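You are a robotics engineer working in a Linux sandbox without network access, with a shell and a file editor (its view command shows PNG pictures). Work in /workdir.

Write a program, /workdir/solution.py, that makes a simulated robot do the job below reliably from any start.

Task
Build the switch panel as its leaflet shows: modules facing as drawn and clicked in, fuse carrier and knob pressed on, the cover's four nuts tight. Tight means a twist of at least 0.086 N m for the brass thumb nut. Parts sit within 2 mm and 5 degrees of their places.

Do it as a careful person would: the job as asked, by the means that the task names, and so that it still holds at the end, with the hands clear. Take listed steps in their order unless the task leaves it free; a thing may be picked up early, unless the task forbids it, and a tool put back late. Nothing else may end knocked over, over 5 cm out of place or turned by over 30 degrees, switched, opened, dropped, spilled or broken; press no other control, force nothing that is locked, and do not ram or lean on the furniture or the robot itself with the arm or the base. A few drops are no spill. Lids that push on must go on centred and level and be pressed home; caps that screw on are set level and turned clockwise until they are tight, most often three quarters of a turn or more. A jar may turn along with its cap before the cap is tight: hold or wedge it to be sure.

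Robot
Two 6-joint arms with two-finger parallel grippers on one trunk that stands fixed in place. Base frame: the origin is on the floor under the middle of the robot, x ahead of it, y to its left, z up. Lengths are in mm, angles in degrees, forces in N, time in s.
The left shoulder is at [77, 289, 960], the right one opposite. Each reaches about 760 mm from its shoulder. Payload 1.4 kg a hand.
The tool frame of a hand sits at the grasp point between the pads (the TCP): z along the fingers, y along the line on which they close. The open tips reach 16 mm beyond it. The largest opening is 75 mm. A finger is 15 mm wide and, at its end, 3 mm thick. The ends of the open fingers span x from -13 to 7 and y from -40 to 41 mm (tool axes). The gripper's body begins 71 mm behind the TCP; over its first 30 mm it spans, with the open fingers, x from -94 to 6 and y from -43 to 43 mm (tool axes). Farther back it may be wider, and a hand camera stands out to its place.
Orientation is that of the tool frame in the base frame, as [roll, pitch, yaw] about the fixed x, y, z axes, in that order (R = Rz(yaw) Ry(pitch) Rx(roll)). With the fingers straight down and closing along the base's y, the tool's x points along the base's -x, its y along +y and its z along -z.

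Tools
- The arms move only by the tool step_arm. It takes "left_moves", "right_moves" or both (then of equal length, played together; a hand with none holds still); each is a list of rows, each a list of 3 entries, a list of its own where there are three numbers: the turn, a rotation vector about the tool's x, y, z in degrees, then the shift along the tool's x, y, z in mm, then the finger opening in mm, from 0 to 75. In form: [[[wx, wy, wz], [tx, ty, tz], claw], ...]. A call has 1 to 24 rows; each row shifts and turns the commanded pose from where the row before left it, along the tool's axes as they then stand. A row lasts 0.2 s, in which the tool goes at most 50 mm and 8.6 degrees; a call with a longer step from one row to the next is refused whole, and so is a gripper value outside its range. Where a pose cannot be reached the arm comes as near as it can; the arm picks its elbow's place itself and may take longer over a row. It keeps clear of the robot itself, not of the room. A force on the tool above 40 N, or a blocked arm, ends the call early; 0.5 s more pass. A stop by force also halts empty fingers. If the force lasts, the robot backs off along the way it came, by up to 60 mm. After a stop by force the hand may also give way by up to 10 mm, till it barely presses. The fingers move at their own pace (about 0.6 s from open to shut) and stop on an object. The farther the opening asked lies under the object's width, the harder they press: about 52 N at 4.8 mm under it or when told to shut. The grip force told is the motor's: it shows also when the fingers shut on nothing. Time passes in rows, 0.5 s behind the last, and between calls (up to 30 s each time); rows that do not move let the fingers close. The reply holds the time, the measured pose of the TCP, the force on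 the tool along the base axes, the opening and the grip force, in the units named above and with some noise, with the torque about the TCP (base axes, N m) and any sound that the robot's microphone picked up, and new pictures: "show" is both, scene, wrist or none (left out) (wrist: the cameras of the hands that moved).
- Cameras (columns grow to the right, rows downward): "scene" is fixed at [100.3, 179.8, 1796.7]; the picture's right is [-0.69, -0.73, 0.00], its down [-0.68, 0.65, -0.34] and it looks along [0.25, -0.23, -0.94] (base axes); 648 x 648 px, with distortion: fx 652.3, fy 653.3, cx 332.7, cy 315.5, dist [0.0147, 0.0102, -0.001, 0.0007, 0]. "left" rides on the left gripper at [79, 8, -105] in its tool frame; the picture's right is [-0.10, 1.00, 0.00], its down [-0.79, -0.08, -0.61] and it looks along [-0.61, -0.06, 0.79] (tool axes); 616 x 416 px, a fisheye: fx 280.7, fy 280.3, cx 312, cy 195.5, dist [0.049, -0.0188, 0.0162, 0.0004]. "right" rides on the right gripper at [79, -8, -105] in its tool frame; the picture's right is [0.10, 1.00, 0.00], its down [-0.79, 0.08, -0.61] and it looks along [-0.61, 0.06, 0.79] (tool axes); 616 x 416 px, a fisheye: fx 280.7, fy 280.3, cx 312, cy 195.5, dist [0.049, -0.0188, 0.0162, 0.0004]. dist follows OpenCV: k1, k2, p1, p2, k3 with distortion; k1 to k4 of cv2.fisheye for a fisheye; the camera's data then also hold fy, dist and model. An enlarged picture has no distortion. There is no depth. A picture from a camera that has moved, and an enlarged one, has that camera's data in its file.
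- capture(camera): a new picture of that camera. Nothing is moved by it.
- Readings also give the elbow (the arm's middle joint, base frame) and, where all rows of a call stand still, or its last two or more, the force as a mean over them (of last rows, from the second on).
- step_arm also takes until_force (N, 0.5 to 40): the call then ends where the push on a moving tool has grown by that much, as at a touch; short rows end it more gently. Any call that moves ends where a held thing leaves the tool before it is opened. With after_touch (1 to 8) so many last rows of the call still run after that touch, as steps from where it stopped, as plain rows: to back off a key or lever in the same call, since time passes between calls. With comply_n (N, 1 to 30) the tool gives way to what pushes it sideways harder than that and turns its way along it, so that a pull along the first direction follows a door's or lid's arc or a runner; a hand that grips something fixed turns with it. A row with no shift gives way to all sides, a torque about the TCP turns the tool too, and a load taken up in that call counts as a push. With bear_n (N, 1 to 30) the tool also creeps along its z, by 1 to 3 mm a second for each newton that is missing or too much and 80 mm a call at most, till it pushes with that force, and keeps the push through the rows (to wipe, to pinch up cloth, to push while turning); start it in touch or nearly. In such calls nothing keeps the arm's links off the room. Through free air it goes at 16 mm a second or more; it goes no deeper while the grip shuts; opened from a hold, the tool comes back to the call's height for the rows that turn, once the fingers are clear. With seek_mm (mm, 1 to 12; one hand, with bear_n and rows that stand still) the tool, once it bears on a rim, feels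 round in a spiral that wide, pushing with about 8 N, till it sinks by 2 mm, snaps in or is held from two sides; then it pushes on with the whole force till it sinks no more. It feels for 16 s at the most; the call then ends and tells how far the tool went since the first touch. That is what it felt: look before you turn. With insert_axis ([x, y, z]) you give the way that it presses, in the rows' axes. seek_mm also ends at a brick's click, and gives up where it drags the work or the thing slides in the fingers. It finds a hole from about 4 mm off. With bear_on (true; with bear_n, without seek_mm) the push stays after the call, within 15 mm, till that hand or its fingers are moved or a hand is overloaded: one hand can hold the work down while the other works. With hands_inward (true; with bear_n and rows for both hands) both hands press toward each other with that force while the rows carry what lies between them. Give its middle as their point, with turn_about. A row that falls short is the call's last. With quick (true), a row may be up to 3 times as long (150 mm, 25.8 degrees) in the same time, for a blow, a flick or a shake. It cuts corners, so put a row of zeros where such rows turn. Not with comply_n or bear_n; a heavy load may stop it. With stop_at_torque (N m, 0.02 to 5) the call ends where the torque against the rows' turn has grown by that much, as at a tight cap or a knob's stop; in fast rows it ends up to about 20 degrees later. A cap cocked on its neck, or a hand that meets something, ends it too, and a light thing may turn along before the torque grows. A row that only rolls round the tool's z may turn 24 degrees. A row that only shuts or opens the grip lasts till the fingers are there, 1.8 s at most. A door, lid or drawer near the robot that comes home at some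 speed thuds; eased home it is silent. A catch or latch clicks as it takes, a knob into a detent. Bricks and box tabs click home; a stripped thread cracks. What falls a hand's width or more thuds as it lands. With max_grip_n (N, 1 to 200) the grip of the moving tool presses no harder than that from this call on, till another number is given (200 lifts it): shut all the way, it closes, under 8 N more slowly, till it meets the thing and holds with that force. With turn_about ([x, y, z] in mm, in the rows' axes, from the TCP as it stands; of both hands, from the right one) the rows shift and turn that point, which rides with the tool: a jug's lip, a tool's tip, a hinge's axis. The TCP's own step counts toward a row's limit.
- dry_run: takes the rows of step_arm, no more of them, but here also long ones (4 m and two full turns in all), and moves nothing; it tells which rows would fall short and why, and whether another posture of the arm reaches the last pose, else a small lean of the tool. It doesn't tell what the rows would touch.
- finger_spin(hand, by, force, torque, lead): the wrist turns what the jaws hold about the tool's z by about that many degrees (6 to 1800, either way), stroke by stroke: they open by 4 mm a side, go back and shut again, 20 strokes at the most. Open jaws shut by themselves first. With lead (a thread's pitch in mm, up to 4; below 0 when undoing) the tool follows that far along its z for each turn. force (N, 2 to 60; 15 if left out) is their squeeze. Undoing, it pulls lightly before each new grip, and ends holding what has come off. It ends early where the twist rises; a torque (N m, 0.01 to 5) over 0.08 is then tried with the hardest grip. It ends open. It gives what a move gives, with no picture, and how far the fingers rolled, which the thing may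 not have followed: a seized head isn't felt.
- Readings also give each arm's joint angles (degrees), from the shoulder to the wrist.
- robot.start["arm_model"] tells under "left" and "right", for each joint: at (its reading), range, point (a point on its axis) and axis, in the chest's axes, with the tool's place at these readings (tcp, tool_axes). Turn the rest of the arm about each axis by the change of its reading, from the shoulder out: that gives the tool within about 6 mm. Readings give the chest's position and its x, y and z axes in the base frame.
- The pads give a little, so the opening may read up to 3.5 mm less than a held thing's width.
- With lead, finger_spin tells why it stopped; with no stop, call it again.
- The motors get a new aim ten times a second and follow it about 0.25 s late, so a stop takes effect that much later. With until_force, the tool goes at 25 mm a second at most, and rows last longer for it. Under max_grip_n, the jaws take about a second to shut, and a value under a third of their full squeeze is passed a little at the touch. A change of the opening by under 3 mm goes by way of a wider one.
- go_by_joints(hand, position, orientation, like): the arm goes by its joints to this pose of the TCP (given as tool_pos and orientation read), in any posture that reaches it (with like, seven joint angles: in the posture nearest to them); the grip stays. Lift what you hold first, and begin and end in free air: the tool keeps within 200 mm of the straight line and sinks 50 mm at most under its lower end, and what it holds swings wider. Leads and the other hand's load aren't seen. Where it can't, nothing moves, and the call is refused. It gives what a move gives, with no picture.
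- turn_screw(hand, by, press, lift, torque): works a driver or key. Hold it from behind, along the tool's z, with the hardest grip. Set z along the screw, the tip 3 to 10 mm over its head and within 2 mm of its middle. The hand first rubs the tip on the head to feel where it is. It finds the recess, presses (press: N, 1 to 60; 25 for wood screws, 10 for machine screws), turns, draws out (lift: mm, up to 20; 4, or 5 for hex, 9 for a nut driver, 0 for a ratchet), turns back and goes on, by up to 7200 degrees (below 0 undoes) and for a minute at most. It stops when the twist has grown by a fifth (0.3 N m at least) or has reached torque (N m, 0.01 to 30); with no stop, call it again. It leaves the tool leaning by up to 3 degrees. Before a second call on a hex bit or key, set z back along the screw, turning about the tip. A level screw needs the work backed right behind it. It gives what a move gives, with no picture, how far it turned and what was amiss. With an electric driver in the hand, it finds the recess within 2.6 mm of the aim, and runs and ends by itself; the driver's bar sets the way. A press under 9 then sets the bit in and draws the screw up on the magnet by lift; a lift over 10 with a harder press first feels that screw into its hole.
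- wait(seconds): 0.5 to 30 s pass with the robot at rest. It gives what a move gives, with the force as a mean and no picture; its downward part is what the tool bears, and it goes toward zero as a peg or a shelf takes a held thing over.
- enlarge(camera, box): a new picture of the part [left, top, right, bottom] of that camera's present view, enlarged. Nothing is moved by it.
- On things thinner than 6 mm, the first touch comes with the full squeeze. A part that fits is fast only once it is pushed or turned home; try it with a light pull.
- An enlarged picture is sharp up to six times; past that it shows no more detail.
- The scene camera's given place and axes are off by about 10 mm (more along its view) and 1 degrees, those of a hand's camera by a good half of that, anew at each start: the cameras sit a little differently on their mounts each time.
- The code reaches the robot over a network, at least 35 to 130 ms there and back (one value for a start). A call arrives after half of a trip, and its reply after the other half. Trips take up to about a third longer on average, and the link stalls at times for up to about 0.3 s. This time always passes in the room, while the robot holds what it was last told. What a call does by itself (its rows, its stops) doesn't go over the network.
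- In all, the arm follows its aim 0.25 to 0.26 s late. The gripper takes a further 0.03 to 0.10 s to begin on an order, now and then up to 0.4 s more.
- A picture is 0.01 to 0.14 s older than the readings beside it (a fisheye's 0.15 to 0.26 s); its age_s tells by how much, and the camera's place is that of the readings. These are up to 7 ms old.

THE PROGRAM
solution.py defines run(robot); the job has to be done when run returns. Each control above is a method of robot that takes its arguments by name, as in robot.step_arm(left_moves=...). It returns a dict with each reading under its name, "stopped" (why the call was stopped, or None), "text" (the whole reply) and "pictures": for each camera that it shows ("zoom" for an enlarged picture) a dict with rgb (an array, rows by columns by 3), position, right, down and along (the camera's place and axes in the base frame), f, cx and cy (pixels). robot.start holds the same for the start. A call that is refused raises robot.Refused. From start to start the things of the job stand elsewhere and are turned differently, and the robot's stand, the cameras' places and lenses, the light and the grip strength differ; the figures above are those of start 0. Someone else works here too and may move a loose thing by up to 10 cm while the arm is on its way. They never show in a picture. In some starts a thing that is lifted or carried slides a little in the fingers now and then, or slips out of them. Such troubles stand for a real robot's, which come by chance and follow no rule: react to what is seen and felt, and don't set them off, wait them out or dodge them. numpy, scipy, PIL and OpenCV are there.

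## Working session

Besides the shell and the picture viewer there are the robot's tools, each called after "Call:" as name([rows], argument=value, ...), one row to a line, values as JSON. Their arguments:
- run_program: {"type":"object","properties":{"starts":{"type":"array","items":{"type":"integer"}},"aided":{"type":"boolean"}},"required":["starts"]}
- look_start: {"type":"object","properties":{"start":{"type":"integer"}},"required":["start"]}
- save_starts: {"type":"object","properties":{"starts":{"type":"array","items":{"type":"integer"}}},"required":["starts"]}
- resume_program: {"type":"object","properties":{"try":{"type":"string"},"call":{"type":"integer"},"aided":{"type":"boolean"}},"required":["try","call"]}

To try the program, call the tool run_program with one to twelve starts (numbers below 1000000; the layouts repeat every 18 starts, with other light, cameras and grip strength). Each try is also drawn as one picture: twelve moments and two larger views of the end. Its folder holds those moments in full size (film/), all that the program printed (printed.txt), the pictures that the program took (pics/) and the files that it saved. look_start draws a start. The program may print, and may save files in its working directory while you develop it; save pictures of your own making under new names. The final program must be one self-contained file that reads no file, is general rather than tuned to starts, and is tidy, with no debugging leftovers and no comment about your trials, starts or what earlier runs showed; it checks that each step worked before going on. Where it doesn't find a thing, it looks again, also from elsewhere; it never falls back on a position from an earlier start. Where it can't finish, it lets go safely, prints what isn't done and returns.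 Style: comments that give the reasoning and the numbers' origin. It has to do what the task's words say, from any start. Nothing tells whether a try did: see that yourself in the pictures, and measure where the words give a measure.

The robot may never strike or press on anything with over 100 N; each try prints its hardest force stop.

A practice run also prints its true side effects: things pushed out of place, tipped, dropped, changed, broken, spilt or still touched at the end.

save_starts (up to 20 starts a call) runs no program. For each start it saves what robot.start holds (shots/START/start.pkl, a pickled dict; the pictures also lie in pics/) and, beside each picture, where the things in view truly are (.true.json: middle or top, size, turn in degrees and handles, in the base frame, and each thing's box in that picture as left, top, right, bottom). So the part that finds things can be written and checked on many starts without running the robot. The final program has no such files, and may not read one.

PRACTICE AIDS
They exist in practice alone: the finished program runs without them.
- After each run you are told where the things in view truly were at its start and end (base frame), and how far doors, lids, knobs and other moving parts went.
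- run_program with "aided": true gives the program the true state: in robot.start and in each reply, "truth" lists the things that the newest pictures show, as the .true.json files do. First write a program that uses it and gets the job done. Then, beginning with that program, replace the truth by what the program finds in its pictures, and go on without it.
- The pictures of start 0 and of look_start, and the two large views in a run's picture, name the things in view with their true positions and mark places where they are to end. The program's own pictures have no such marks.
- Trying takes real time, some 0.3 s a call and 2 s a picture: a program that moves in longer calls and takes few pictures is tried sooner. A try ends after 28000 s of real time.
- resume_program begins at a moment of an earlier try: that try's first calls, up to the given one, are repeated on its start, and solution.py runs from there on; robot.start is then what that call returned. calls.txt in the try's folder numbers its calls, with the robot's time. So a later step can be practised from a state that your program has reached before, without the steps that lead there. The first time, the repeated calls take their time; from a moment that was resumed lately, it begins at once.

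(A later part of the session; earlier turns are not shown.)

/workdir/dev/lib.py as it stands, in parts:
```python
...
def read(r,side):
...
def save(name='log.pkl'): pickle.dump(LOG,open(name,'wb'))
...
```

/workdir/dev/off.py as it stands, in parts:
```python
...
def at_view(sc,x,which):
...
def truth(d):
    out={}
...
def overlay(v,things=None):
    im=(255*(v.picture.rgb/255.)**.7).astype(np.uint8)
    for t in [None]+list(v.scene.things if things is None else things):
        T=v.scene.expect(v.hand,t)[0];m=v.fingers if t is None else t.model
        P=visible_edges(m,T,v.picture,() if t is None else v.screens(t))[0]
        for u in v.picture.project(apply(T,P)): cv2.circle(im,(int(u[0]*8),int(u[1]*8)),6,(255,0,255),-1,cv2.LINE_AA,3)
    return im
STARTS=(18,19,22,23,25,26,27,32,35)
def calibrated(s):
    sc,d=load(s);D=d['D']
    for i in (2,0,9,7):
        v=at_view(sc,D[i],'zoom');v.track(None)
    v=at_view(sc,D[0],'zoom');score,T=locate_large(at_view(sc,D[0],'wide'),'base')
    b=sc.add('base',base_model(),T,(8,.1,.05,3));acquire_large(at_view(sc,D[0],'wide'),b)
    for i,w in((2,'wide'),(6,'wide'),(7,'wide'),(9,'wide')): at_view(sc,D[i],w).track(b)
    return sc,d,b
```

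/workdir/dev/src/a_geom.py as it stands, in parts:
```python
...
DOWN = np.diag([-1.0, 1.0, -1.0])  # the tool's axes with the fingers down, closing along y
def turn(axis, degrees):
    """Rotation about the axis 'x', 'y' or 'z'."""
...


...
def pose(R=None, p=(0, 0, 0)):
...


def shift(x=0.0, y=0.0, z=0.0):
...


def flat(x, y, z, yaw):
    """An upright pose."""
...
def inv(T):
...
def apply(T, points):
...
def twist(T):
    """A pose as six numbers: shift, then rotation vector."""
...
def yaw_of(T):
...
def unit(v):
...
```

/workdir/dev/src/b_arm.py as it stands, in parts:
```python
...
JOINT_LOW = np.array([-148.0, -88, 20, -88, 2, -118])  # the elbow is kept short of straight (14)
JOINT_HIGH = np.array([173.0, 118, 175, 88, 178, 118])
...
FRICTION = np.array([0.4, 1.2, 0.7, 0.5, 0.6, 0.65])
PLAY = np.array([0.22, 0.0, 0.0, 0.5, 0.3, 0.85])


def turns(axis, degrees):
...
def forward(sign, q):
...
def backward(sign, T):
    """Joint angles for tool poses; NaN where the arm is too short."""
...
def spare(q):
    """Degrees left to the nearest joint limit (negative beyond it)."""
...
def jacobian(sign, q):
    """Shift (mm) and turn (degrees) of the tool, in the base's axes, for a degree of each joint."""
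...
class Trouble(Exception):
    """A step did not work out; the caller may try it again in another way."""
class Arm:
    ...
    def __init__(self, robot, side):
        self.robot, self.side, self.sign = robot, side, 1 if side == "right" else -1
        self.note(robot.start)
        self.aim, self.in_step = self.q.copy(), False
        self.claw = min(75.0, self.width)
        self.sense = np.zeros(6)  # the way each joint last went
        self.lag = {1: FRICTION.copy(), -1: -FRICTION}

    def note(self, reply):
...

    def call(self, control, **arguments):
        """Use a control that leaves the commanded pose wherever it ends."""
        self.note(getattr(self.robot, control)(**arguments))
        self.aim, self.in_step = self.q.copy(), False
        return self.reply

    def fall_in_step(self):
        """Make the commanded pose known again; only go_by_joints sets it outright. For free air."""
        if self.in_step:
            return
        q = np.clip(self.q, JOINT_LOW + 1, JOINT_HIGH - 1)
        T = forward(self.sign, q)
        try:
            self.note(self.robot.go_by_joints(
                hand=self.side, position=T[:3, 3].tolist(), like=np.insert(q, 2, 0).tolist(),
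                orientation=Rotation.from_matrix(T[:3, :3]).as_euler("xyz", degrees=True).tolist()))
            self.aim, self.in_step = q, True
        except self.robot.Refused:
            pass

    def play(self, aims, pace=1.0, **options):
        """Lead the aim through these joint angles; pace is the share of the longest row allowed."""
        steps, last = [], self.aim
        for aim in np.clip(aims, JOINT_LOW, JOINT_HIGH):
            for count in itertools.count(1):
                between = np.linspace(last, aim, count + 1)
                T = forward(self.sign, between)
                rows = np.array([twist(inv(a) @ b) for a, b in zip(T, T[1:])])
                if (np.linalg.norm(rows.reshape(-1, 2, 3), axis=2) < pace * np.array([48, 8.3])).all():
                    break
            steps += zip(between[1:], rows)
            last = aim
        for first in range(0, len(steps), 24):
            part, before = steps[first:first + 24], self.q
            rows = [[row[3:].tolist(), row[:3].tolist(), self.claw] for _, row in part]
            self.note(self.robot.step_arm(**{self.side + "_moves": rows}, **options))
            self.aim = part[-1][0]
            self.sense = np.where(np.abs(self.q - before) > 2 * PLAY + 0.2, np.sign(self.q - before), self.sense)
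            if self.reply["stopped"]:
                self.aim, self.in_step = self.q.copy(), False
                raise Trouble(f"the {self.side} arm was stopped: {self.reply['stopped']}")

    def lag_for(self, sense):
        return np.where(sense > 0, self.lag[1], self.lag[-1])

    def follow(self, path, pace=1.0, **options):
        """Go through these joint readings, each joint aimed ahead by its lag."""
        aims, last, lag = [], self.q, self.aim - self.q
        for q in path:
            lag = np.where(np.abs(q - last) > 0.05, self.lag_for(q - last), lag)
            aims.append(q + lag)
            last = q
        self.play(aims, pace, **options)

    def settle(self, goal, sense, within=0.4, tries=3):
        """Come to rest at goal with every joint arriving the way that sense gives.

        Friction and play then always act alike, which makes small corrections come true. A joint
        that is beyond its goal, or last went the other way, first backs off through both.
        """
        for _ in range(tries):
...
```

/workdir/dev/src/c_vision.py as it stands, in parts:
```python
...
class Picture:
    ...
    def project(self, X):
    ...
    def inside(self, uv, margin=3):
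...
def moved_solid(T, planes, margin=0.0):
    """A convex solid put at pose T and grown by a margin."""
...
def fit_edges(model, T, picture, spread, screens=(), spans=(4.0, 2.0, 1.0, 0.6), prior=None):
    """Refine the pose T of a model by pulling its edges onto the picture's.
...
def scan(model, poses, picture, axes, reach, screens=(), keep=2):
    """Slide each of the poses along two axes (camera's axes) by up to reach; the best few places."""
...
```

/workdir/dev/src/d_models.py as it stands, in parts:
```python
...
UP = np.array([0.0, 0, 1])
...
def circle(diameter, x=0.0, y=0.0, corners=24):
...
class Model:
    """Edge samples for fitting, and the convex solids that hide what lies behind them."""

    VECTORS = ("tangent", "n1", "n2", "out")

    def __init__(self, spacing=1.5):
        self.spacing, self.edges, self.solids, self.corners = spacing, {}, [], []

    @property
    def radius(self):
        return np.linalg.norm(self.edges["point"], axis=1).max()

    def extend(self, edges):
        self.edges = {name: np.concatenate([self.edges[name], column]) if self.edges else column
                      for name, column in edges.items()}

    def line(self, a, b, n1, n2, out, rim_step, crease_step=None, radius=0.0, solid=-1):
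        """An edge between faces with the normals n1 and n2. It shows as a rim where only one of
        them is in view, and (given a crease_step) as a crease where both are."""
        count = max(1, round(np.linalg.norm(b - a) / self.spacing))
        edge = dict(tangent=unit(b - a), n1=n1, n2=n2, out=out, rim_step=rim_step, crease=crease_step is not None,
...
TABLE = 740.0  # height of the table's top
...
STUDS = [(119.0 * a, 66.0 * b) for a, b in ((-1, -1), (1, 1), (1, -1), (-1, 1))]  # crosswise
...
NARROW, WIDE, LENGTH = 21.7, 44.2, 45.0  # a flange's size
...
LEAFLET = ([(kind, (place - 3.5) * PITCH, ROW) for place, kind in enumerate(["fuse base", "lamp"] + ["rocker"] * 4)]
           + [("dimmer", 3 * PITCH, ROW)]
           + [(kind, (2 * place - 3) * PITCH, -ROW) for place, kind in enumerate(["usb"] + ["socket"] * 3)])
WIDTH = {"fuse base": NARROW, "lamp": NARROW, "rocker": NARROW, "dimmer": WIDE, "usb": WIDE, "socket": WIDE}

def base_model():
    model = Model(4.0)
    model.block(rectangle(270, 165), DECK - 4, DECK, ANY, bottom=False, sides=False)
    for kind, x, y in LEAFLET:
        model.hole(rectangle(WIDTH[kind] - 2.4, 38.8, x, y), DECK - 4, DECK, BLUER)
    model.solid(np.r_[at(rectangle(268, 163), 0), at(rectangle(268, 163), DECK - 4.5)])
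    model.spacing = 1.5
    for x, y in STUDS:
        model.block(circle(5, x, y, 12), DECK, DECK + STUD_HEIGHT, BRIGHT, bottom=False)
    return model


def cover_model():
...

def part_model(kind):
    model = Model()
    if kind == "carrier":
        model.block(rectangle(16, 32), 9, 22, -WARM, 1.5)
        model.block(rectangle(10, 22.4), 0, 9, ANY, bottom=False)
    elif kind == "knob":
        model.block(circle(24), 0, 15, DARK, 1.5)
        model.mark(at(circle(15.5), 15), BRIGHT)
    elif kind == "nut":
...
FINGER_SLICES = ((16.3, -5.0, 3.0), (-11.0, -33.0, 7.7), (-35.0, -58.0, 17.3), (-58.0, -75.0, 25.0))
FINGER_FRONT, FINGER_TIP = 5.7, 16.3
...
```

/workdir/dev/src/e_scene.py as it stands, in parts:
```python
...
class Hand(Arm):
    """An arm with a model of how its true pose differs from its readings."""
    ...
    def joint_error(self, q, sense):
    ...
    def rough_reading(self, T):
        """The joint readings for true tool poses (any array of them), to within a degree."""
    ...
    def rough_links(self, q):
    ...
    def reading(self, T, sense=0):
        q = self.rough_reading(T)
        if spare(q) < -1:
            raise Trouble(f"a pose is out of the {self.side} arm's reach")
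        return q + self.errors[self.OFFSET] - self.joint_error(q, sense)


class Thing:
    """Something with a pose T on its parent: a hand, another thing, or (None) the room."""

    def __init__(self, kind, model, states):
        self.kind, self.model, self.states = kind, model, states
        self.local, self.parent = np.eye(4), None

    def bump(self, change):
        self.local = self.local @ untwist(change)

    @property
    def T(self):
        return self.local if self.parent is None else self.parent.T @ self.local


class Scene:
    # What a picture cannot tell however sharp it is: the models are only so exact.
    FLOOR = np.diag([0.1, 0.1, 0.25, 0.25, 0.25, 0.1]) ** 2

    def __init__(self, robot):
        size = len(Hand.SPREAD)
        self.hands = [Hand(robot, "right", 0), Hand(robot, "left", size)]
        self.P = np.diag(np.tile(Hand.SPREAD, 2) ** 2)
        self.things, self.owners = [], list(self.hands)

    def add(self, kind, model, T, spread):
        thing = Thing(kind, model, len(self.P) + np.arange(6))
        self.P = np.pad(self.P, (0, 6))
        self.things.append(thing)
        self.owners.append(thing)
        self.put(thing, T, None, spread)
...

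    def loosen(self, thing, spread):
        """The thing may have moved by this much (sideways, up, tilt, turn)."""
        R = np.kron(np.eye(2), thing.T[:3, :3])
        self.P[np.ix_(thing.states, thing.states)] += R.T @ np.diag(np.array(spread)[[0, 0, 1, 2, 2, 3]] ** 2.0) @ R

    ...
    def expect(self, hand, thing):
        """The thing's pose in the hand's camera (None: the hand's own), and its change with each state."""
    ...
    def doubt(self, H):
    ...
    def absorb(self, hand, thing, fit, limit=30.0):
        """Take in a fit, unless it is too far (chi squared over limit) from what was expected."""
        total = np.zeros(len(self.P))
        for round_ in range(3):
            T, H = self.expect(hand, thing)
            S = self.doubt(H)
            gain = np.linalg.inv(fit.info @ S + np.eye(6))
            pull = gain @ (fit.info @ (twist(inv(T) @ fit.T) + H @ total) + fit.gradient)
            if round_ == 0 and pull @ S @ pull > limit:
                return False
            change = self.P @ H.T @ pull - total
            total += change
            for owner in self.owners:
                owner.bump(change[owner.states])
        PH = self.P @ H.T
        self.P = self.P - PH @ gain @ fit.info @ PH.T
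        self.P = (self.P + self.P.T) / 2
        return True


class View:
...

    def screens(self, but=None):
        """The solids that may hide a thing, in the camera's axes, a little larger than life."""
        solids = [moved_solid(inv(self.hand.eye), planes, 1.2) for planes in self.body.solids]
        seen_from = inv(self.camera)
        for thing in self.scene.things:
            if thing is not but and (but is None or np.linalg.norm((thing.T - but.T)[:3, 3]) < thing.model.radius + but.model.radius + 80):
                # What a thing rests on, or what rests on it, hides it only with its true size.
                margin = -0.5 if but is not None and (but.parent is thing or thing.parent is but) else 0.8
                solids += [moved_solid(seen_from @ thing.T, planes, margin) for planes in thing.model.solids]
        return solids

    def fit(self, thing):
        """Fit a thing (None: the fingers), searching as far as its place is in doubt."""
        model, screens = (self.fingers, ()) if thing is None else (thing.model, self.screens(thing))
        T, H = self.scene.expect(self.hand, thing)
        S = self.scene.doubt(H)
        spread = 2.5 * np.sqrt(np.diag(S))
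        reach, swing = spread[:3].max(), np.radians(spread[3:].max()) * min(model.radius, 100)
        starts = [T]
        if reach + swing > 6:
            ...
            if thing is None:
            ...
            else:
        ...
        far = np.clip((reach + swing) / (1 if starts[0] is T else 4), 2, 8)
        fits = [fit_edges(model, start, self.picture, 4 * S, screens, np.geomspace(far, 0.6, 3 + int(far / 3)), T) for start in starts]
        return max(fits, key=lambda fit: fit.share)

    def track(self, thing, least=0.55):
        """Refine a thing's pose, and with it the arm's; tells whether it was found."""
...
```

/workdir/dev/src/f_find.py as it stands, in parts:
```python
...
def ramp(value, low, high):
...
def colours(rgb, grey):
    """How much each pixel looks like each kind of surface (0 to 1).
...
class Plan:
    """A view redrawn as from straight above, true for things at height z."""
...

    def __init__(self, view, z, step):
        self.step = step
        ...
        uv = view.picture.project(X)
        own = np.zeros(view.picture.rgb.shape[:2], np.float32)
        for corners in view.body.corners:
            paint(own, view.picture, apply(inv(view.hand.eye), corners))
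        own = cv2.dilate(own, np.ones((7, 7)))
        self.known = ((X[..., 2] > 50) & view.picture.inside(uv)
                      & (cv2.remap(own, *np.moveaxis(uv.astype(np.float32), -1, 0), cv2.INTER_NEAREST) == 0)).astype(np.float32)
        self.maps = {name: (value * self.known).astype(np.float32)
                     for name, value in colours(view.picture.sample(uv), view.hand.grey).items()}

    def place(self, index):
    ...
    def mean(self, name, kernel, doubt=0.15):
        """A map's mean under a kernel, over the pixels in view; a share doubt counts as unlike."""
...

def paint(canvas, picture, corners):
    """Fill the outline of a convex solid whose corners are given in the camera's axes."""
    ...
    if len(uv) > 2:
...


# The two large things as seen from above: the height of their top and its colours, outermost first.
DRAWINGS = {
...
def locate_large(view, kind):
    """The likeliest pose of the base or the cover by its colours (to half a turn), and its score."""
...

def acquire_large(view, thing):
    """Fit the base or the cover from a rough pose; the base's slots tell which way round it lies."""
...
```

View /workdir/dev/v/a.png

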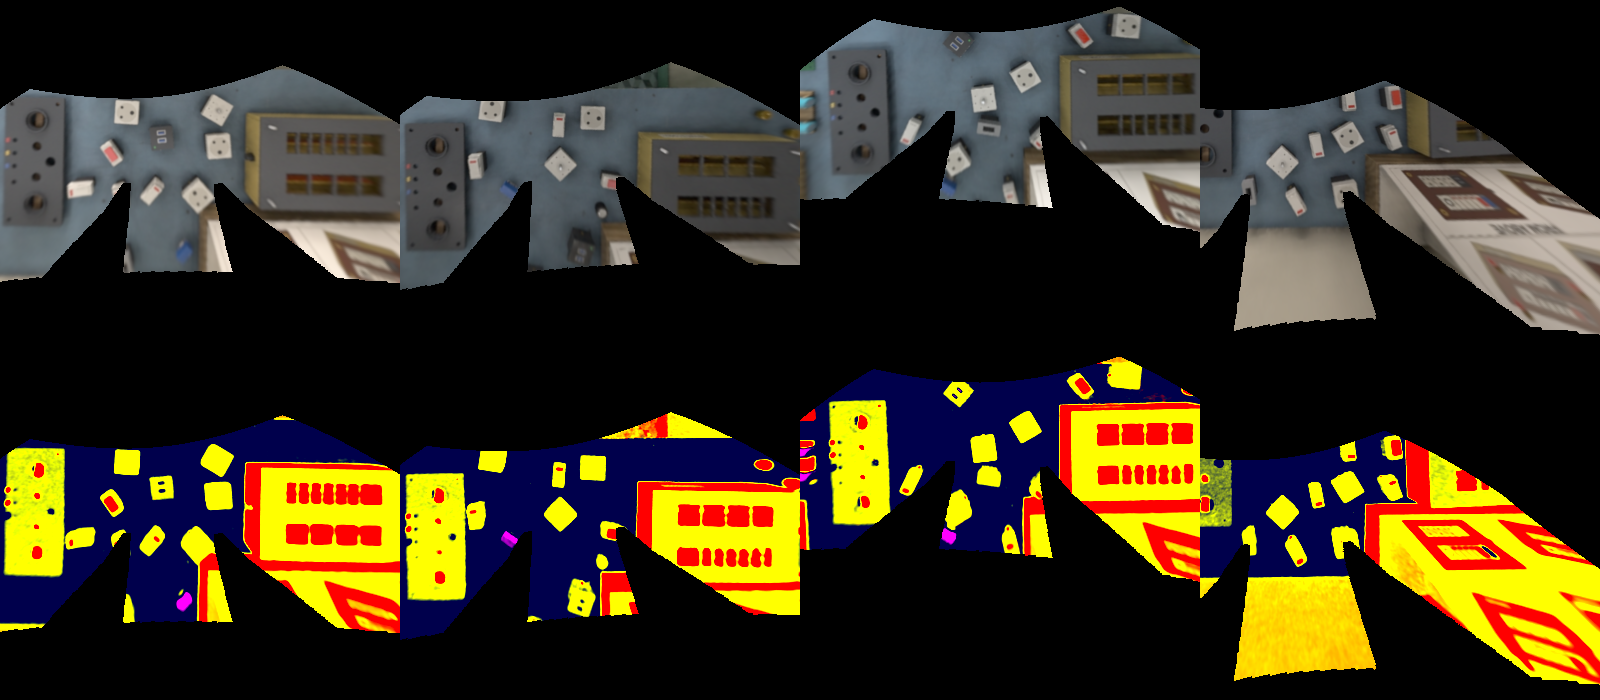

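```bash
cd /workdir/dev; python3 - <<'E'
p='src/b_arm.py';s=open(p).read()
s=s.replace('''PLAY = np.array([0.22, 0.0, 0.0, 0.5, 0.3, 0.85])
''','''PLAY = np.array([0.22, 0.0, 0.0, 0.5, 0.3, 0.85])
STIFFNESS = np.array([80.0, 80, 80, 10, 10, 10])  # N m a radian, from pressing on the table
''')
s=s.replace('''        self.aim, self.in_step = self.q.copy(), False
        self.claw = min(75.0, self.width)
        self.sense = np.zeros(6)  # the way each joint last went
        self.lag = {1: FRICTION.copy(), -1: -FRICTION}
''','''        self.lose_step()
        self.claw, self.heard = min(75.0, self.width), ""
        self.sense = np.zeros(6)  # at which end of its play each joint stands
        self.lag = {1: FRICTION.copy(), -1: -FRICTION}
''')
a=s.index('    def call(self');b=s.index('    def fall_in_step')
s=s[:a]+'''    def lose_step(self):
        """The commanded pose now lies somewhere near where the arm stands."""
        self.aim, self.goal, self.way, self.in_step = self.q.copy(), self.q.copy(), np.zeros(6), False

'''+s[b:]
a=s.index('    def play(self')
s=s[:a]+'''    def play(self, aims, pace=1.0, **options):
        """Lead the aim through these joint angles; pace is the share of the longest row allowed."""
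        steps, last = [], self.aim
        for aim in np.clip(aims, JOINT_LOW - [0, 0, 4, 0, 0, 0], JOINT_HIGH):
            for count in itertools.count(1):
                between = np.linspace(last, aim, count + 1)
                T = forward(self.sign, between)
                rows = np.array([twist(inv(a) @ b) for a, b in zip(T, T[1:])])
                if (np.linalg.norm(rows.reshape(-1, 2, 3), axis=2) < pace * np.array([48, 8.3])).all():
                    break
            steps += zip(between[1:], rows)
            last = aim
        for first in range(0, len(steps), 24):
            part = steps[first:first + 24]
            rows = [[row[3:].tolist(), row[:3].tolist(), self.claw] for _, row in part]
            self.note(self.robot.step_arm(**{self.side + "_moves": rows}, **options))
            self.aim = part[-1][0]
            self.heard += self.reply["text"]
            if self.reply["stopped"]:
                self.lose_step()
                raise Trouble(f"the {self.side} arm was stopped: {self.reply['stopped']}")

    def lead(self):
        return np.where(self.way > 0, self.lag[1], self.lag[-1]) * np.abs(self.way)

    def follow(self, path, pace=1.0, **options):
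        """Go through these joint readings, each joint aimed ahead by its lag."""
        if np.isnan(path).any():
            raise Trouble(f"a path is out of the {self.side} arm's reach")
        aims = []
        for q in path:
            step = q - self.goal
            way = np.where(np.abs(step) > 0.06, np.sign(step), self.way)
            if (way != self.way).any():  # take up the friction first, so that all joints start together
                self.way = way
                aims.append(self.goal + self.lead())
            self.goal, self.sense = q, np.clip(self.sense + step / (PLAY + 0.1), -1, 1)
            aims.append(q + self.lead())
        self.play(aims, pace, **options)

    def learn(self, share=0.7):
        """After a free move: what the joints fell short by is added to their lag."""
        lag = np.clip((self.lead() + share * (self.goal - self.q)) * self.way, -0.2, 2 * FRICTION + 0.5)
        for way in (1, -1):
            self.lag[way] = np.where(self.way == way, way * lag, self.lag[way])

    def push(self, force, rows=3):
        """Bear on what the tool touches with this force (N, base axes), by aiming the joints past it."""
        torque = jacobian(self.sign, self.q)[:3].T @ force * np.degrees(1e-3)
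        self.way = np.where(np.abs(torque) > 0.1, np.sign(torque), self.way)
        self.play(np.linspace(self.aim, self.goal + self.lead() + np.degrees(torque / STIFFNESS), rows + 1)[1:])

    def set_claw(self, opening, **options):
        if abs(opening - self.claw) > 0.5:
            self.claw = float(np.clip(opening, 0, 75))
            self.play([self.aim] * 2, **options)
'''
open(p,'w').write(s)

p='src/e_scene.py';s=open(p).read()
s=s.replace('''        return q + self.errors[self.OFFSET] - self.joint_error(q, sense)

''','''        return q + self.errors[self.OFFSET] - self.joint_error(q, sense)

    def lower(self, T, rise=16.0, within=0.8, tries=3):
        """Come down onto the pose T from above, each joint slowly and from a known side.

        Friction and play then act alike each time, so what one approach misses by, the next makes
        good. Joints that a descent hardly turns are given a run-up.
        """
        run = self.reading(T) - self.reading(shift(z=rise) @ T)
        J = jacobian(self.sign, self.reading(T))[:3]
        way = np.where(run < 0, -1.0, 1.0)
        way[[0, 4, 5]] = 1, -np.sign(J[:, 0] @ J[:, 4]), 1  # so that the run-ups partly cancel
        run = way * np.maximum(np.abs(run), 2 * PLAY + 0.9)
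        run[1] -= max(0.0, rise + J[2] @ run) / J[2, 1]
        goal = self.reading(T, way)
        for _ in range(tries):
            self.follow([goal - left * run for left in (1, 1, 0.7, 0.42, 0.22, 0.09, 0.02, 0, 0)])
            self.learn()
            if np.linalg.norm(J @ (self.q - goal) * [1, 1, 0.4]) < within:
                break

    def slide(self, way, step=4.0):
        """Move straight by this vector (base axes) from where the last move was to end."""
        T = shift(*self.errors[self.STAND]) @ forward(self.sign, self.goal + self.errors[self.OFFSET])
        shares = np.linspace(0, 1, 2 + int(np.linalg.norm(way) / step))[1:]
        self.follow([self.rough_reading(shift(*share * np.array(way)) @ T) for share in shares])

    @property
    def short(self):
        """How far (base axes) the tool stands from where the last move was to end."""
        return forward(self.sign, self.q)[:3, 3] - forward(self.sign, self.goal)[:3, 3]

''')
s=s.replace('''    def __init__(self, kind, model, states):
        self.kind, self.model, self.states = kind, model, states
        self.local, self.parent = np.eye(4), None
''','''    def __init__(self, kind, states):
        self.kind, self.states = kind, states
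        self.model = base_model() if kind == "base" else cover_model() if kind == "cover" else part_model(kind)
        self.local, self.parent, self.known = np.eye(4), None, False
''')
a=s.index('        self.P = np.diag(np.tile');b=s.index('    def loosen')
s=s[:a]+'''        kinds = ["base", "cover"] + [kind for kind, _, _ in LEAFLET] + ["knob", "carrier"] + ["nut"] * len(STUDS)
        self.things = [Thing(kind, 2 * size + 6 * k + np.arange(6)) for k, kind in enumerate(kinds)]
        self.base, self.cover = self.things[:2]
        self.P = np.diag(np.r_[Hand.SPREAD, Hand.SPREAD, np.zeros(6 * len(kinds))] ** 2)

    @property
    def known(self):
        return [thing for thing in self.things if thing.known]

    def put(self, thing, T, parent, spread):
        """Start afresh with a thing at pose T in the room."""
        thing.parent, thing.local, thing.known = parent, T if parent is None else inv(parent.T) @ T, True
        self.P[thing.states], self.P[:, thing.states] = 0, 0
        self.loosen(thing, spread)

'''+s[b:]
s=s.replace("for owner in self.owners:","for owner in self.hands + self.things:")
s=s.replace("for thing in self.scene.things:\n            if thing is not but","for thing in self.scene.known:\n            if thing is not but")
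s=s.replace('''    def fit(self, thing):
        """Fit a thing (None: the fingers), searching as far as its place is in doubt."""
        model, screens = (self.fingers, ()) if thing is None else (thing.model, self.screens(thing))
        T, H = self.scene.expect(self.hand, thing)
        S = self.scene.doubt(H)
        spread = 2.5 * np.sqrt(np.diag(S))
''','''    def fit(self, thing, guess=None):
        """Fit a thing (None: the fingers), searching as far as its place is in doubt, or round a guess."""
        model, screens = (self.fingers, ()) if thing is None else (thing.model, self.screens(thing))
        prior, H = self.scene.expect(self.hand, thing)
        S = self.scene.doubt(H)
        T, spread = (prior, 2.5 * np.sqrt(np.diag(S))) if guess is None else (inv(self.camera) @ guess, np.repeat([20, 6], 3))
''')
s=s.replace("3 + int(far / 3)), T) for start in starts]","3 + int(far / 3)), prior) for start in starts]")
open(p,'w').write(s)

p='src/d_models.py';s=open(p).read()
s=s.replace("def part_model(kind):","@functools.cache\ndef part_model(kind):")
s=s.replace('''

def base_model():''','''
# The turn after which a thing is the same again; 0 for the round ones.
SYMMETRY = {"rocker": 360, "dimmer": 360, "usb": 360, "socket": 360, "base": 360, "knob": 0, "nut": 0,
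            "fuse base": 180, "lamp": 180, "carrier": 180, "cover": 180}


def base_model():''')
s=s.replace('''    def extend(self, edges):''','''    @property
    def height(self):
        return max(corners[:, 2].max() for corners in self.corners)

    def extend(self, edges):''')
open(p,'w').write(s)

p='src/f_find.py';s=open(p).read()
s=s.replace('''        own = np.zeros(view.picture.rgb.shape[:2], np.float32)
        for corners in view.body.corners:
            paint(own, view.picture, apply(inv(view.hand.eye), corners))
        own = cv2.dilate(own, np.ones((7, 7)))
        self.known = ((X[..., 2] > 50) & view.picture.inside(uv)
                      & (cv2.remap(own, *np.moveaxis(uv.astype(np.float32), -1, 0), cv2.INTER_NEAREST) == 0)).astype(np.float32)
''','''        covered = cv2.dilate(silhouette(view, [(view.body, view.hand.T)] + [(thing.model, thing.T) for thing in without]), np.ones((7, 7)))
        covered = cv2.remap(covered, uv.astype(np.float32), None, cv2.INTER_NEAREST)
        self.known = ((X[..., 2] > 50) & view.picture.inside(uv) & (covered == 0)).astype(np.float32)
''')
s=s.replace("def __init__(self, view, z, step):","def __init__(self, view, z, step, without=()):")
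a=s.index('def paint');b=s.index('# The two large things')
s=s[:a]+'''def silhouette(view, placed):
    """A mask of where these (model, pose) pairs show in the picture."""
    mask = np.zeros(view.picture.rgb.shape[:2], np.uint8)
    for model, T in placed:
        for corners in model.corners:
            X = apply(inv(view.camera) @ T, corners)
            if len(X) <= 8:  # the fisheye bends long edges
                X = (X[:, None, None] + np.linspace(0, 0.5, 4)[:, None] * (X - X[:, None])[:, :, None]).reshape(-1, 3)
            uv = view.picture.project(X[X[:, 2] > 5])
            if len(uv) > 2:
                cv2.fillConvexPoly(mask, cv2.convexHull(np.clip(uv, -4000, 4000).astype(np.int32)), 1)
    return mask


'''+s[b:]
a=s.index('def acquire_large')
s=s[:a]+'''def find_large(view, thing):
    """Find the base or the cover by its colours, then by its edges; tells whether that worked."""
    score, rough = locate_large(view, thing.kind)
    if score < 0.2:
        return False
    if thing.known:  # it is the arm that is in doubt
        fit = view.fit(thing, rough @ flat(0, 0, 0, 180 * round((yaw_of(thing.T) - yaw_of(rough)) / 180)))
        return fit.share > 0.7 and view.scene.absorb(view.hand, thing, fit)
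    fits = []
    for flip in range(0, SYMMETRY[thing.kind], 180):  # the slots tell which way round the base lies
        view.scene.put(thing, rough @ flat(0, 0, 0, flip), None, (30, 0.2, 0.1, 6))
        fits.append((view.fit(thing, thing.T), thing.local))
    fits.sort(key=lambda entry: -entry[0].share)
    fit, thing.local = fits[0]
    log("large", thing.kind, round(score, 2), [(round(f.share, 2), f.count) for f, _ in fits])  #DEV
    thing.known = (fit.share > max([0.7] + [other.share + 0.04 for other, _ in fits[1:]]) and fit.count > 120
                   and view.scene.absorb(view.hand, thing, fit))
    return thing.known


def blobs(view, room):
    """The middles of the patches on the table that are of a part's size and no known thing."""
    plan = Plan(view, TABLE + 15, 2.0, view.scene.known)
    solid = cv2.morphologyEx((plan.maps["solid"] > 0.5).astype(np.uint8), cv2.MORPH_CLOSE, np.ones((3, 3)))
    depth = cv2.GaussianBlur(cv2.distanceTransform(solid, cv2.DIST_L2, 5), (0, 0), 1.0) * plan.step
    ring = np.zeros((41, 41), np.float32)
    cv2.circle(ring, (20, 20), 18, 1, 4)
    peaks = (depth == cv2.dilate(depth, np.ones((13, 13)))) & (depth > 5) & (depth < 34) & (plan.mean("table", ring, 0.05) > 0.25)
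    found = []
    for index in sorted(np.argwhere(peaks), key=lambda index: -depth[tuple(index)]):
        point = np.r_[plan.place(index), TABLE + 15]
        if room.holds(point) and all(np.linalg.norm(point - other) > 22 for other in found):
            found.append(point)
    return found


def identify(view, point, kinds):
    """Which of these kinds of part stands near a point: (score, kind, fit), the best first."""
    camera, screens, picture = view.camera, view.screens(near=point), view.picture
    table = colours(picture.smooth, view.hand.grey)["table"]
    clear = 1 - silhouette(view, [(view.body, view.hand.T)] + [(thing.model, thing.T) for thing in view.scene.known])
    rim = int(2.5 * picture.f[0] / np.linalg.norm(point - camera[:3, 3])) | 1
    results = []
    for kind in kinds:
        model, ray = part_model(kind), point - camera[:3, 3]
        x, y, _ = point + ray * (TABLE + model.height / 2 - point[2]) / ray[2]
        # The outline is sought first; the marks then tell which of its equal turns is right.
        period = 90 if WIDTH.get(kind) == WIDE else min(180, SYMMETRY[kind])
        poses = [inv(camera) @ flat(x, y, TABLE, yaw) for yaw in range(0, max(period, 1), 10)]
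        for _, T in scan(model, poses, picture, camera[:2, :3], 15, screens, 1):
            for yaw in range(0, SYMMETRY[kind], period) if period else (0,):
                fit = fit_edges(model, T @ flat(0, 0, 0, yaw), picture, (6, 6, 6, 2, 2, 8), screens, (3, 1.5, 0.8, 0.6))
                inner = silhouette(view, [(model, camera @ fit.T)])
                outer = (cv2.dilate(inner, np.ones((3 * rim, 3 * rim))) - cv2.dilate(inner, np.ones((rim, rim)))) * clear
                filled = ((1 - table) * inner * clear).sum() / (inner.sum() + 1)
                results.append((fit.share * filled * ramp((table * outer).sum() / (outer.sum() + 1), 0, 0.6), kind, fit))
    return sorted(results, key=lambda entry: -entry[0])
'''
open(p,'w').write(s)

p='src/e_scene.py';s=open(p).read()
a=s.index('    def screens(');b=s.index('    def fit(self, thing, guess')
s=s[:a]+'''    def screens(self, but=None, near=None):
        """The solids that may hide a thing or a place, in the camera's axes, a little larger than life."""
        solids = [moved_solid(inv(self.hand.eye), planes, 1.2) for planes in self.body.solids]
        seen_from = inv(self.camera)
        near, size = (near, 35) if but is None else (but.T[:3, 3], but.model.radius)
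        for thing in self.scene.known:
            if thing is not but and np.linalg.norm(thing.T[:3, 3] - near) < thing.model.radius + size + 60:
                # What a thing rests on, or what rests on it, hides it only with its true size.
                margin = -0.5 if but is not None and (but.parent is thing or thing.parent is but) else 0.8
                solids += [moved_solid(seen_from @ thing.T, planes, margin) for planes in thing.model.solids]
        return solids

'''+s[b:]
open(p,'w').write(s)
E
cat > src/g_plan.py <<'E'
# ----------------------------------------------------------------------------------------------
# Planning: where a hand may go
# ----------------------------------------------------------------------------------------------

def box(low, high, T=np.eye(4)):
    """A box as the pose of its middle and its half sizes."""
    low, high = np.array(low, float), np.array(high, float)
    return T @ shift(*(low + high) / 2), (high - low) / 2


def boxes_of(thing, T=None):
    return [box(corners.min(0), corners.max(0), thing.T if T is None else T) for corners in thing.model.corners]


class Room:
    """The table's front edge and left end, as seen; the furniture's sizes were measured from them."""

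    DEPTH = 450.0

    def __init__(self):
        self.front, self.left, self.evidence = 200.0, 420.0, 0.0  # until seen: as near as can be

    def learn(self, view):
        plan = Plan(view, TABLE, 5.0, view.scene.known)
        self.evidence = self.evidence + plan.maps["table"] - 0.5 * plan.known
        # An edge is where 40 mm of table colour meet 40 mm of something else.
        edge = np.r_[np.ones(8), -np.ones(8)]
        self.front = plan.place(np.convolve(self.evidence[:70, 40:220].sum(1), edge, "same").argmax())[0]
        first = int((self.front - plan.LOW[0]) / plan.step)
        steps = np.convolve(self.evidence[first + 2:first + 40].sum(0), -edge, "same")
        steps[:int((380 - plan.LOW[1]) / plan.step)] = 0  # the left shoulder is at y = 300
        if steps.max() > 60:
            self.left = plan.place(steps.argmax())[1]

    def holds(self, point):
        x, y = point[0] - self.front, point[1] - self.left
        return 5 < x < self.DEPTH - 5 and y < 0 and not (x > 305 and -670 < y < -250)

    def boxes(self):
        far, corner = 2000, shift(self.front, self.left, TABLE)
        return [box((-far, -far, -far), (far, far, 0), corner),  # the table
                box((self.DEPTH - 5, -far, -far), (far, far, far), corner),  # the wall behind it
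                box((self.DEPTH - 45, -far, 130), (far, far, far), corner),  # the window's sill
                box((-far, 10, -far), (far, far, far), corner),  # the wall on the left
                box((295, -690, 0), (far, -230, 40), corner),  # the leaflet's plinth
                box((0, -690, 0), (far, -230, 400), corner @ pose(turn("y", 17), (305, 0, 35)))]  # the leaflet


@functools.cache
def hand_balls(opening):
    """Balls (x, y, z, radius) in the tool's axes that outline the hand; the larger include a margin."""
    heights, backs, thicknesses = np.array(FINGER_SLICES)[::-1].T
    balls = [(x, side * (opening / 2 + y * np.interp(z, heights, thicknesses)), z, 0.5 + (FINGER_TIP - z) / 25)
             for z in (FINGER_TIP, 10, 3, -5, -15, -28, -43, -58)
             for x in np.linspace(np.interp(z, heights, backs), FINGER_FRONT, 3) for y in (0, 1) for side in (-1, 1)]
    balls += [(x, y, z, 8) for x in np.linspace(-94, 6, 5) for y in (-43, -15, 15, 43) for z in (-71, -101)]  # the body
    return np.array(balls + [(79, 0, -105, 26), (45, 0, -118, 16), (-44, 0, -125, 50)])  # camera, its stalk, motor


class Planner:
    LEANS = np.arange(-30, 56, 5)  # beyond these the body or the camera would come down to the table

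    def __init__(self, scene, room):
        self.scene, self.room = scene, room

    def obstacles(self, hand, *but):
        things = [thing for thing in self.scene.known if thing not in but and thing.parent is not hand]
        boxes = self.room.boxes() + [one for thing in things for one in boxes_of(thing)]
        # Other people's things stand beyond the last of the parts on the right.
        boxes.append(box((0, -2000, 0), (2000, min([-500] + [thing.T[1, 3] for thing in things]) - 60, TABLE + 110)))
        for other in self.scene.hands:
            if other is not hand:
                balls = self.balls(other, other.q, 75)
                boxes.append(box((balls[:, :3] - balls[:, 3:]).min(0), (balls[:, :3] + balls[:, 3:]).max(0)))
        return boxes

    def balls(self, hand, q, opening, load=None):
        """The balls of hand and wrist, and the corners of a load (tool axes), at these readings."""
        _, pitch, swing, tool = hand.rough_links(q)
        on_tool = hand_balls(round(opening))
        if load is not None:
            on_tool = np.r_[on_tool, np.c_[load, np.ones(len(load))]]
        sets = []
        for T, balls in ((tool, on_tool), (swing, np.array([(25, 0, 0, 48), (-20, 0, 0, 48)])), (pitch, np.array([(0, 0, 0, 52)]))):
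            middles = balls[:, :3] @ np.swapaxes(T[..., :3, :3], -1, -2) + T[..., None, :3, 3]
            sets.append(np.concatenate([middles, np.broadcast_to(balls[:, 3:], middles.shape[:-1] + (1,))], -1))
        return np.concatenate(sets, -2)

    def gaps(self, hand, q, opening, boxes, load=None):
        """The least distance between the hand and the boxes (up to 40 mm) for each row of readings."""
        balls = self.balls(hand, q, opening, load)
        gaps = np.full(balls.shape[:-1], 40.0)
        for T, half in boxes:
            local = np.abs((balls[..., :3] - T[:3, 3]) @ T[:3, :3]) - half
            gaps = np.minimum(gaps, np.maximum(np.maximum(local[..., 0], local[..., 1]), local[..., 2]) - balls[..., 3])
        return gaps.min(-1)

    def costs(self, hand, T, opening, boxes, heights=(0, 30, 70)):
        """How awkward it is to come down to each of the tool poses T; infinite where it can't be done."""
        q = np.array([hand.rough_reading(shift(z=height) @ T) for height in heights])
        # Near full stretch a millimetre takes degrees of the elbow, so that keeps a larger reserve.
        left = np.minimum(spare(q) - 4, np.nan_to_num(q[..., 2] - 32, nan=-1)).min(0)
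        cost = np.full(left.shape, np.inf)
        if (left > 0).any():
            gap = self.gaps(hand, q[:, left > 0], opening, boxes).min(0)
            cost[left > 0] = np.where(gap > 0, 1.5 * ramp(gap, 8, 0) ** 2 + 2 * ramp(left[left > 0], 22, 0) ** 2, np.inf)
        return cost

    def route(self, hand, goal, opening):
        """Joint readings that lead to goal clear of everything, drawn up and back as far as need be."""
        held = [thing for thing in self.scene.known if thing.parent is hand]
        load = np.concatenate([apply(thing.local, np.concatenate(thing.model.corners)) for thing in held]) if held else None
        boxes, ends = self.obstacles(hand), np.array([hand.q, goal])
        at_ends = self.gaps(hand, ends, opening, boxes, load)
        tools, best = hand.rough_links(ends)[-1], (-np.inf, None)
        home = backward(hand.sign, parking(hand))
        for rise, back in ((0, 0), (25, 0), (25, 30), (60, 15), (60, 70), (110, 40), (110, 120)):
            inward = unit([60, -300 * hand.sign, 0] - tools[:, :3, 3] * [1, 1, 0])
            up = [hand.rough_reading(shift(*back * way + UP * rise) @ T) for way, T in zip(inward, tools)]
            for stops in ([up[0], up[1]], [up[0], (up[0] + up[1] + home) / 3, up[1]], [up[0], home, up[1]]):
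                path = np.array([hand.q] + stops + [goal])
                if spare(path[1:-1]).min() < 0:
                    continue
                q = np.concatenate([np.linspace(a, b, 2 + int(np.abs(a - b).max() / 3)) for a, b in zip(path, path[1:])])
                # Fast moves stray by some 15 mm; less is asked only near an end that has less itself.
                off = np.abs(q[:, None] - ends).max(2)
                worst = (self.gaps(hand, q, opening, boxes, load) - np.minimum(18, (at_ends - 2 + off).min(1))).min()
                if worst >= 0:
                    return path[1:]
                best = max(best, (worst, path[1:]), key=lambda entry: entry[0])
        if best[0] < -12:
            raise Trouble(f"the {hand.side} arm finds no free way")
        return best[1]

    def viewpoint(self, hand, point, distance=270.0, turned=0.0):
        """A tool pose from which the camera looks down at a point, which shows above the fingers."""
        azimuth = np.degrees(np.arctan2(point[1] + 300 * hand.sign, point[0] - 60))
        poses, liking = [], []
        for slant, swing, farther in itertools.product(range(5, 65, 10), range(-90, 91, 15), (0, 50, 110)):
            R = turn("z", azimuth + swing) @ turn("y", 15 - slant) @ DOWN
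            eye = point - (distance + farther) * turn("z", azimuth + swing) @ turn("y", -slant) @ -UP
            poses.append(pose(R, eye - R @ hand.mount[:3, 3]))
            liking.append(((slant - 15) / 25) ** 2 + ((swing - turned) / 45) ** 2 + farther / 60)
        grown = [(T, half + 20) for T, half in self.obstacles(hand)]
        cost = self.costs(hand, np.array(poses), 75, grown, (0,)) + liking
        return poses[cost.argmin()] if np.isfinite(cost.min()) else None


def parking(hand):
    return pose(DOWN, (250, -300 * hand.sign, 965))
E
cat > hooks.py <<'E'
import pickle,time as _time
np.set_printoptions(precision=2,suppress=True,linewidth=170)
_T0=_time.time()
def log(*a):
    with open('log.txt','a') as f: print(f'[{_time.time()-_T0:4.0f} c{Counter.calls}]',*a,file=f)
class Counter:
    calls=0
E
cat > core.py <<'E'
import glob,pickle,sys,time,json
from PIL import Image
for _f in sorted(glob.glob('/workdir/dev/src/*.py')): exec(compile(open(_f).read(),_f,'exec'))
np.set_printoptions(precision=2,suppress=True,linewidth=170)
def log(*a): print(*a)
E
python3 - <<'E'
s=open('/workdir/dev/off.py').read()
s=s[:s.index('def calibrated')].replace('v.scene.things','v.scene.known')+'''def calibrated(s):
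    sc,d=load(s);D=d['D']
    for i in (2,0,9,7):
        v=at_view(sc,D[i],'zoom');v.track(None)
    b=sc.base
    for i in (0,2,6,7,9): find_large(at_view(sc,D[i],'wide'),b)
    return sc,d,b
'''
open('/workdir/dev/off.py','w').write(s)
E
cat > t.py <<'E'
from off import *
ims=[]
for s in STARTS:
    sc,d,b=calibrated(s);D=d['D'];room=Room();tb=[t for t in truth(d) if 'panel' in t['name']][0];tc=[t for t in truth(d) if 'cover' in t['name']][0]
    for i in (0,7,9):
        room.learn(at_view(sc,D[i],'wide'));print(room.front,room.left,end=' | ')
    for i in (9,10,8):
        if find_large(at_view(sc,D[i],'wide'),sc.cover): print('cover',i,sc.cover.T[:2,3]-tc['centre'][:2],end=' ');break
    print('base-front',tb['centre'][0]-room.front,'left-cover',room.left-tc['centre'][1])
    if s in(18,27,35):
      for i in (6,9):
        v=at_view(sc,D[i],'wide');v.track(b);im=overlay(v)
        for T,h in room.boxes()[1:]:
            c=np.array(list(itertools.product((-1,1),repeat=3)))*h
            for a in c:
                for e in c:
                    if (a!=e).sum()==1:
                        P=apply(T,np.linspace(a,e,400));P=P[(P[:,2]>739)&(P[:,0]<room.front+451)];X=apply(inv(v.camera),P);X=X[X[:,2]>0]
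                        for u in v.picture.project(X): cv2.circle(im,(int(u[0]),int(u[1])),1,(255,255,0),-1)
        ims.append(im)
Image.fromarray(np.vstack([np.hstack(ims[0::2]),np.hstack(ims[1::2])])).save('v/a.png')
E
python3 t.py
```

```text
large base 0.49 [(np.float64(0.96), np.int64(431)), (np.float64(0.87), np.int64(391))]
305.0 460.0 | 310.0 450.0 | 305.0 450.0 | large cover 0.46 [(np.float64(1.0), np.int64(320))]
cover 9 [15.75 -4.22] base-front 172.0 left-cover 77.0
large base 0.48 [(np.float64(0.99), np.int64(419)), (np.float64(0.88), np.int64(397))]
260.0 515.0 | 260.0 420.0 | 260.0 420.0 | large cover 0.55 [(np.float64(1.0), np.int64(326))]
cover 9 [ 6.39 -4.3 ] base-front 171.0 left-cover -4.0
large base 0.39 [(np.float64(0.85), np.int64(330)), (np.float64(0.74), np.int64(282))]
360.0 485.0 | 360.0 485.0 | 355.0 500.0 | large cover 0.54 [(np.float64(0.99), np.int64(327))]
cover 10 [-15.93   7.38] base-front 174.0 left-cover 138.0
large base 0.53 [(np.float64(0.98), np.int64(443)), (np.float64(0.88), np.int64(397))]
265.0 445.0 | 265.0 440.0 | 265.0 440.0 | large cover 0.55 [(np.float64(0.98), np.int64(310))]
cover 9 [ 9.   -3.64] base-front 136.0 left-cover 131.0
large base 0.46 [(np.float64(0.95), np.int64(387)), (np.float64(0.82), np.int64(332))]
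360.0 490.0 | 360.0 485.0 | 360.0 480.0 | large cover 0.44 [(np.float64(1.0), np.int64(206))]
cover 10 [ 14.05 -10.5 ] base-front 170.0 left-cover 107.0
large base 0.3 [(np.float64(0.49), np.int64(222)), (np.float64(0.47), np.int64(206))]
large base 0.26 [(np.float64(0.54), np.int64(205)), (np.float64(0.5), np.int64(206))]
large base 0.57 [(np.float64(0.94), np.int64(425)), (np.float64(0.85), np.int64(381))]
355.0 495.0 | 355.0 480.0 | 355.0 495.0 | large cover 0.25 [(np.float64(0.61), np.int64(182))]
large cover 0.52 [(np.float64(0.99), np.int64(360))]
cover 10 [-8.47  7.23] base-front 177.0 left-cover 130.0
large base 0.47 [(np.float64(0.97), np.int64(435)), (np.float64(0.85), np.int64(384))]
245.0 410.0 | 240.0 405.0 | 235.0 385.0 | large cover 0.66 [(np.float64(1.0), np.int64(360))]
cover 9 [12.48 -0.65] base-front 148.0 left-cover 70.0
large base 0.47 [(np.float64(0.96), np.int64(386)), (np.float64(0.9), np.int64(370))]
305.0 585.0 | 310.0 385.0 | 310.0 585.0 | large cover 0.24 [(np.float64(1.0), np.int64(162))]
cover 9 [14.4  -7.73] base-front 136.0 left-cover 122.0
large base 0.49 [(np.float64(0.93), np.int64(419)), (np.float64(0.84), np.int64(377))]
235.0 415.0 | 235.0 405.0 | 235.0 400.0 | large cover 0.61 [(np.float64(1.0), np.int64(408))]
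cover 9 [16.43 -1.09] base-front 135.0 left-cover -7.0
```

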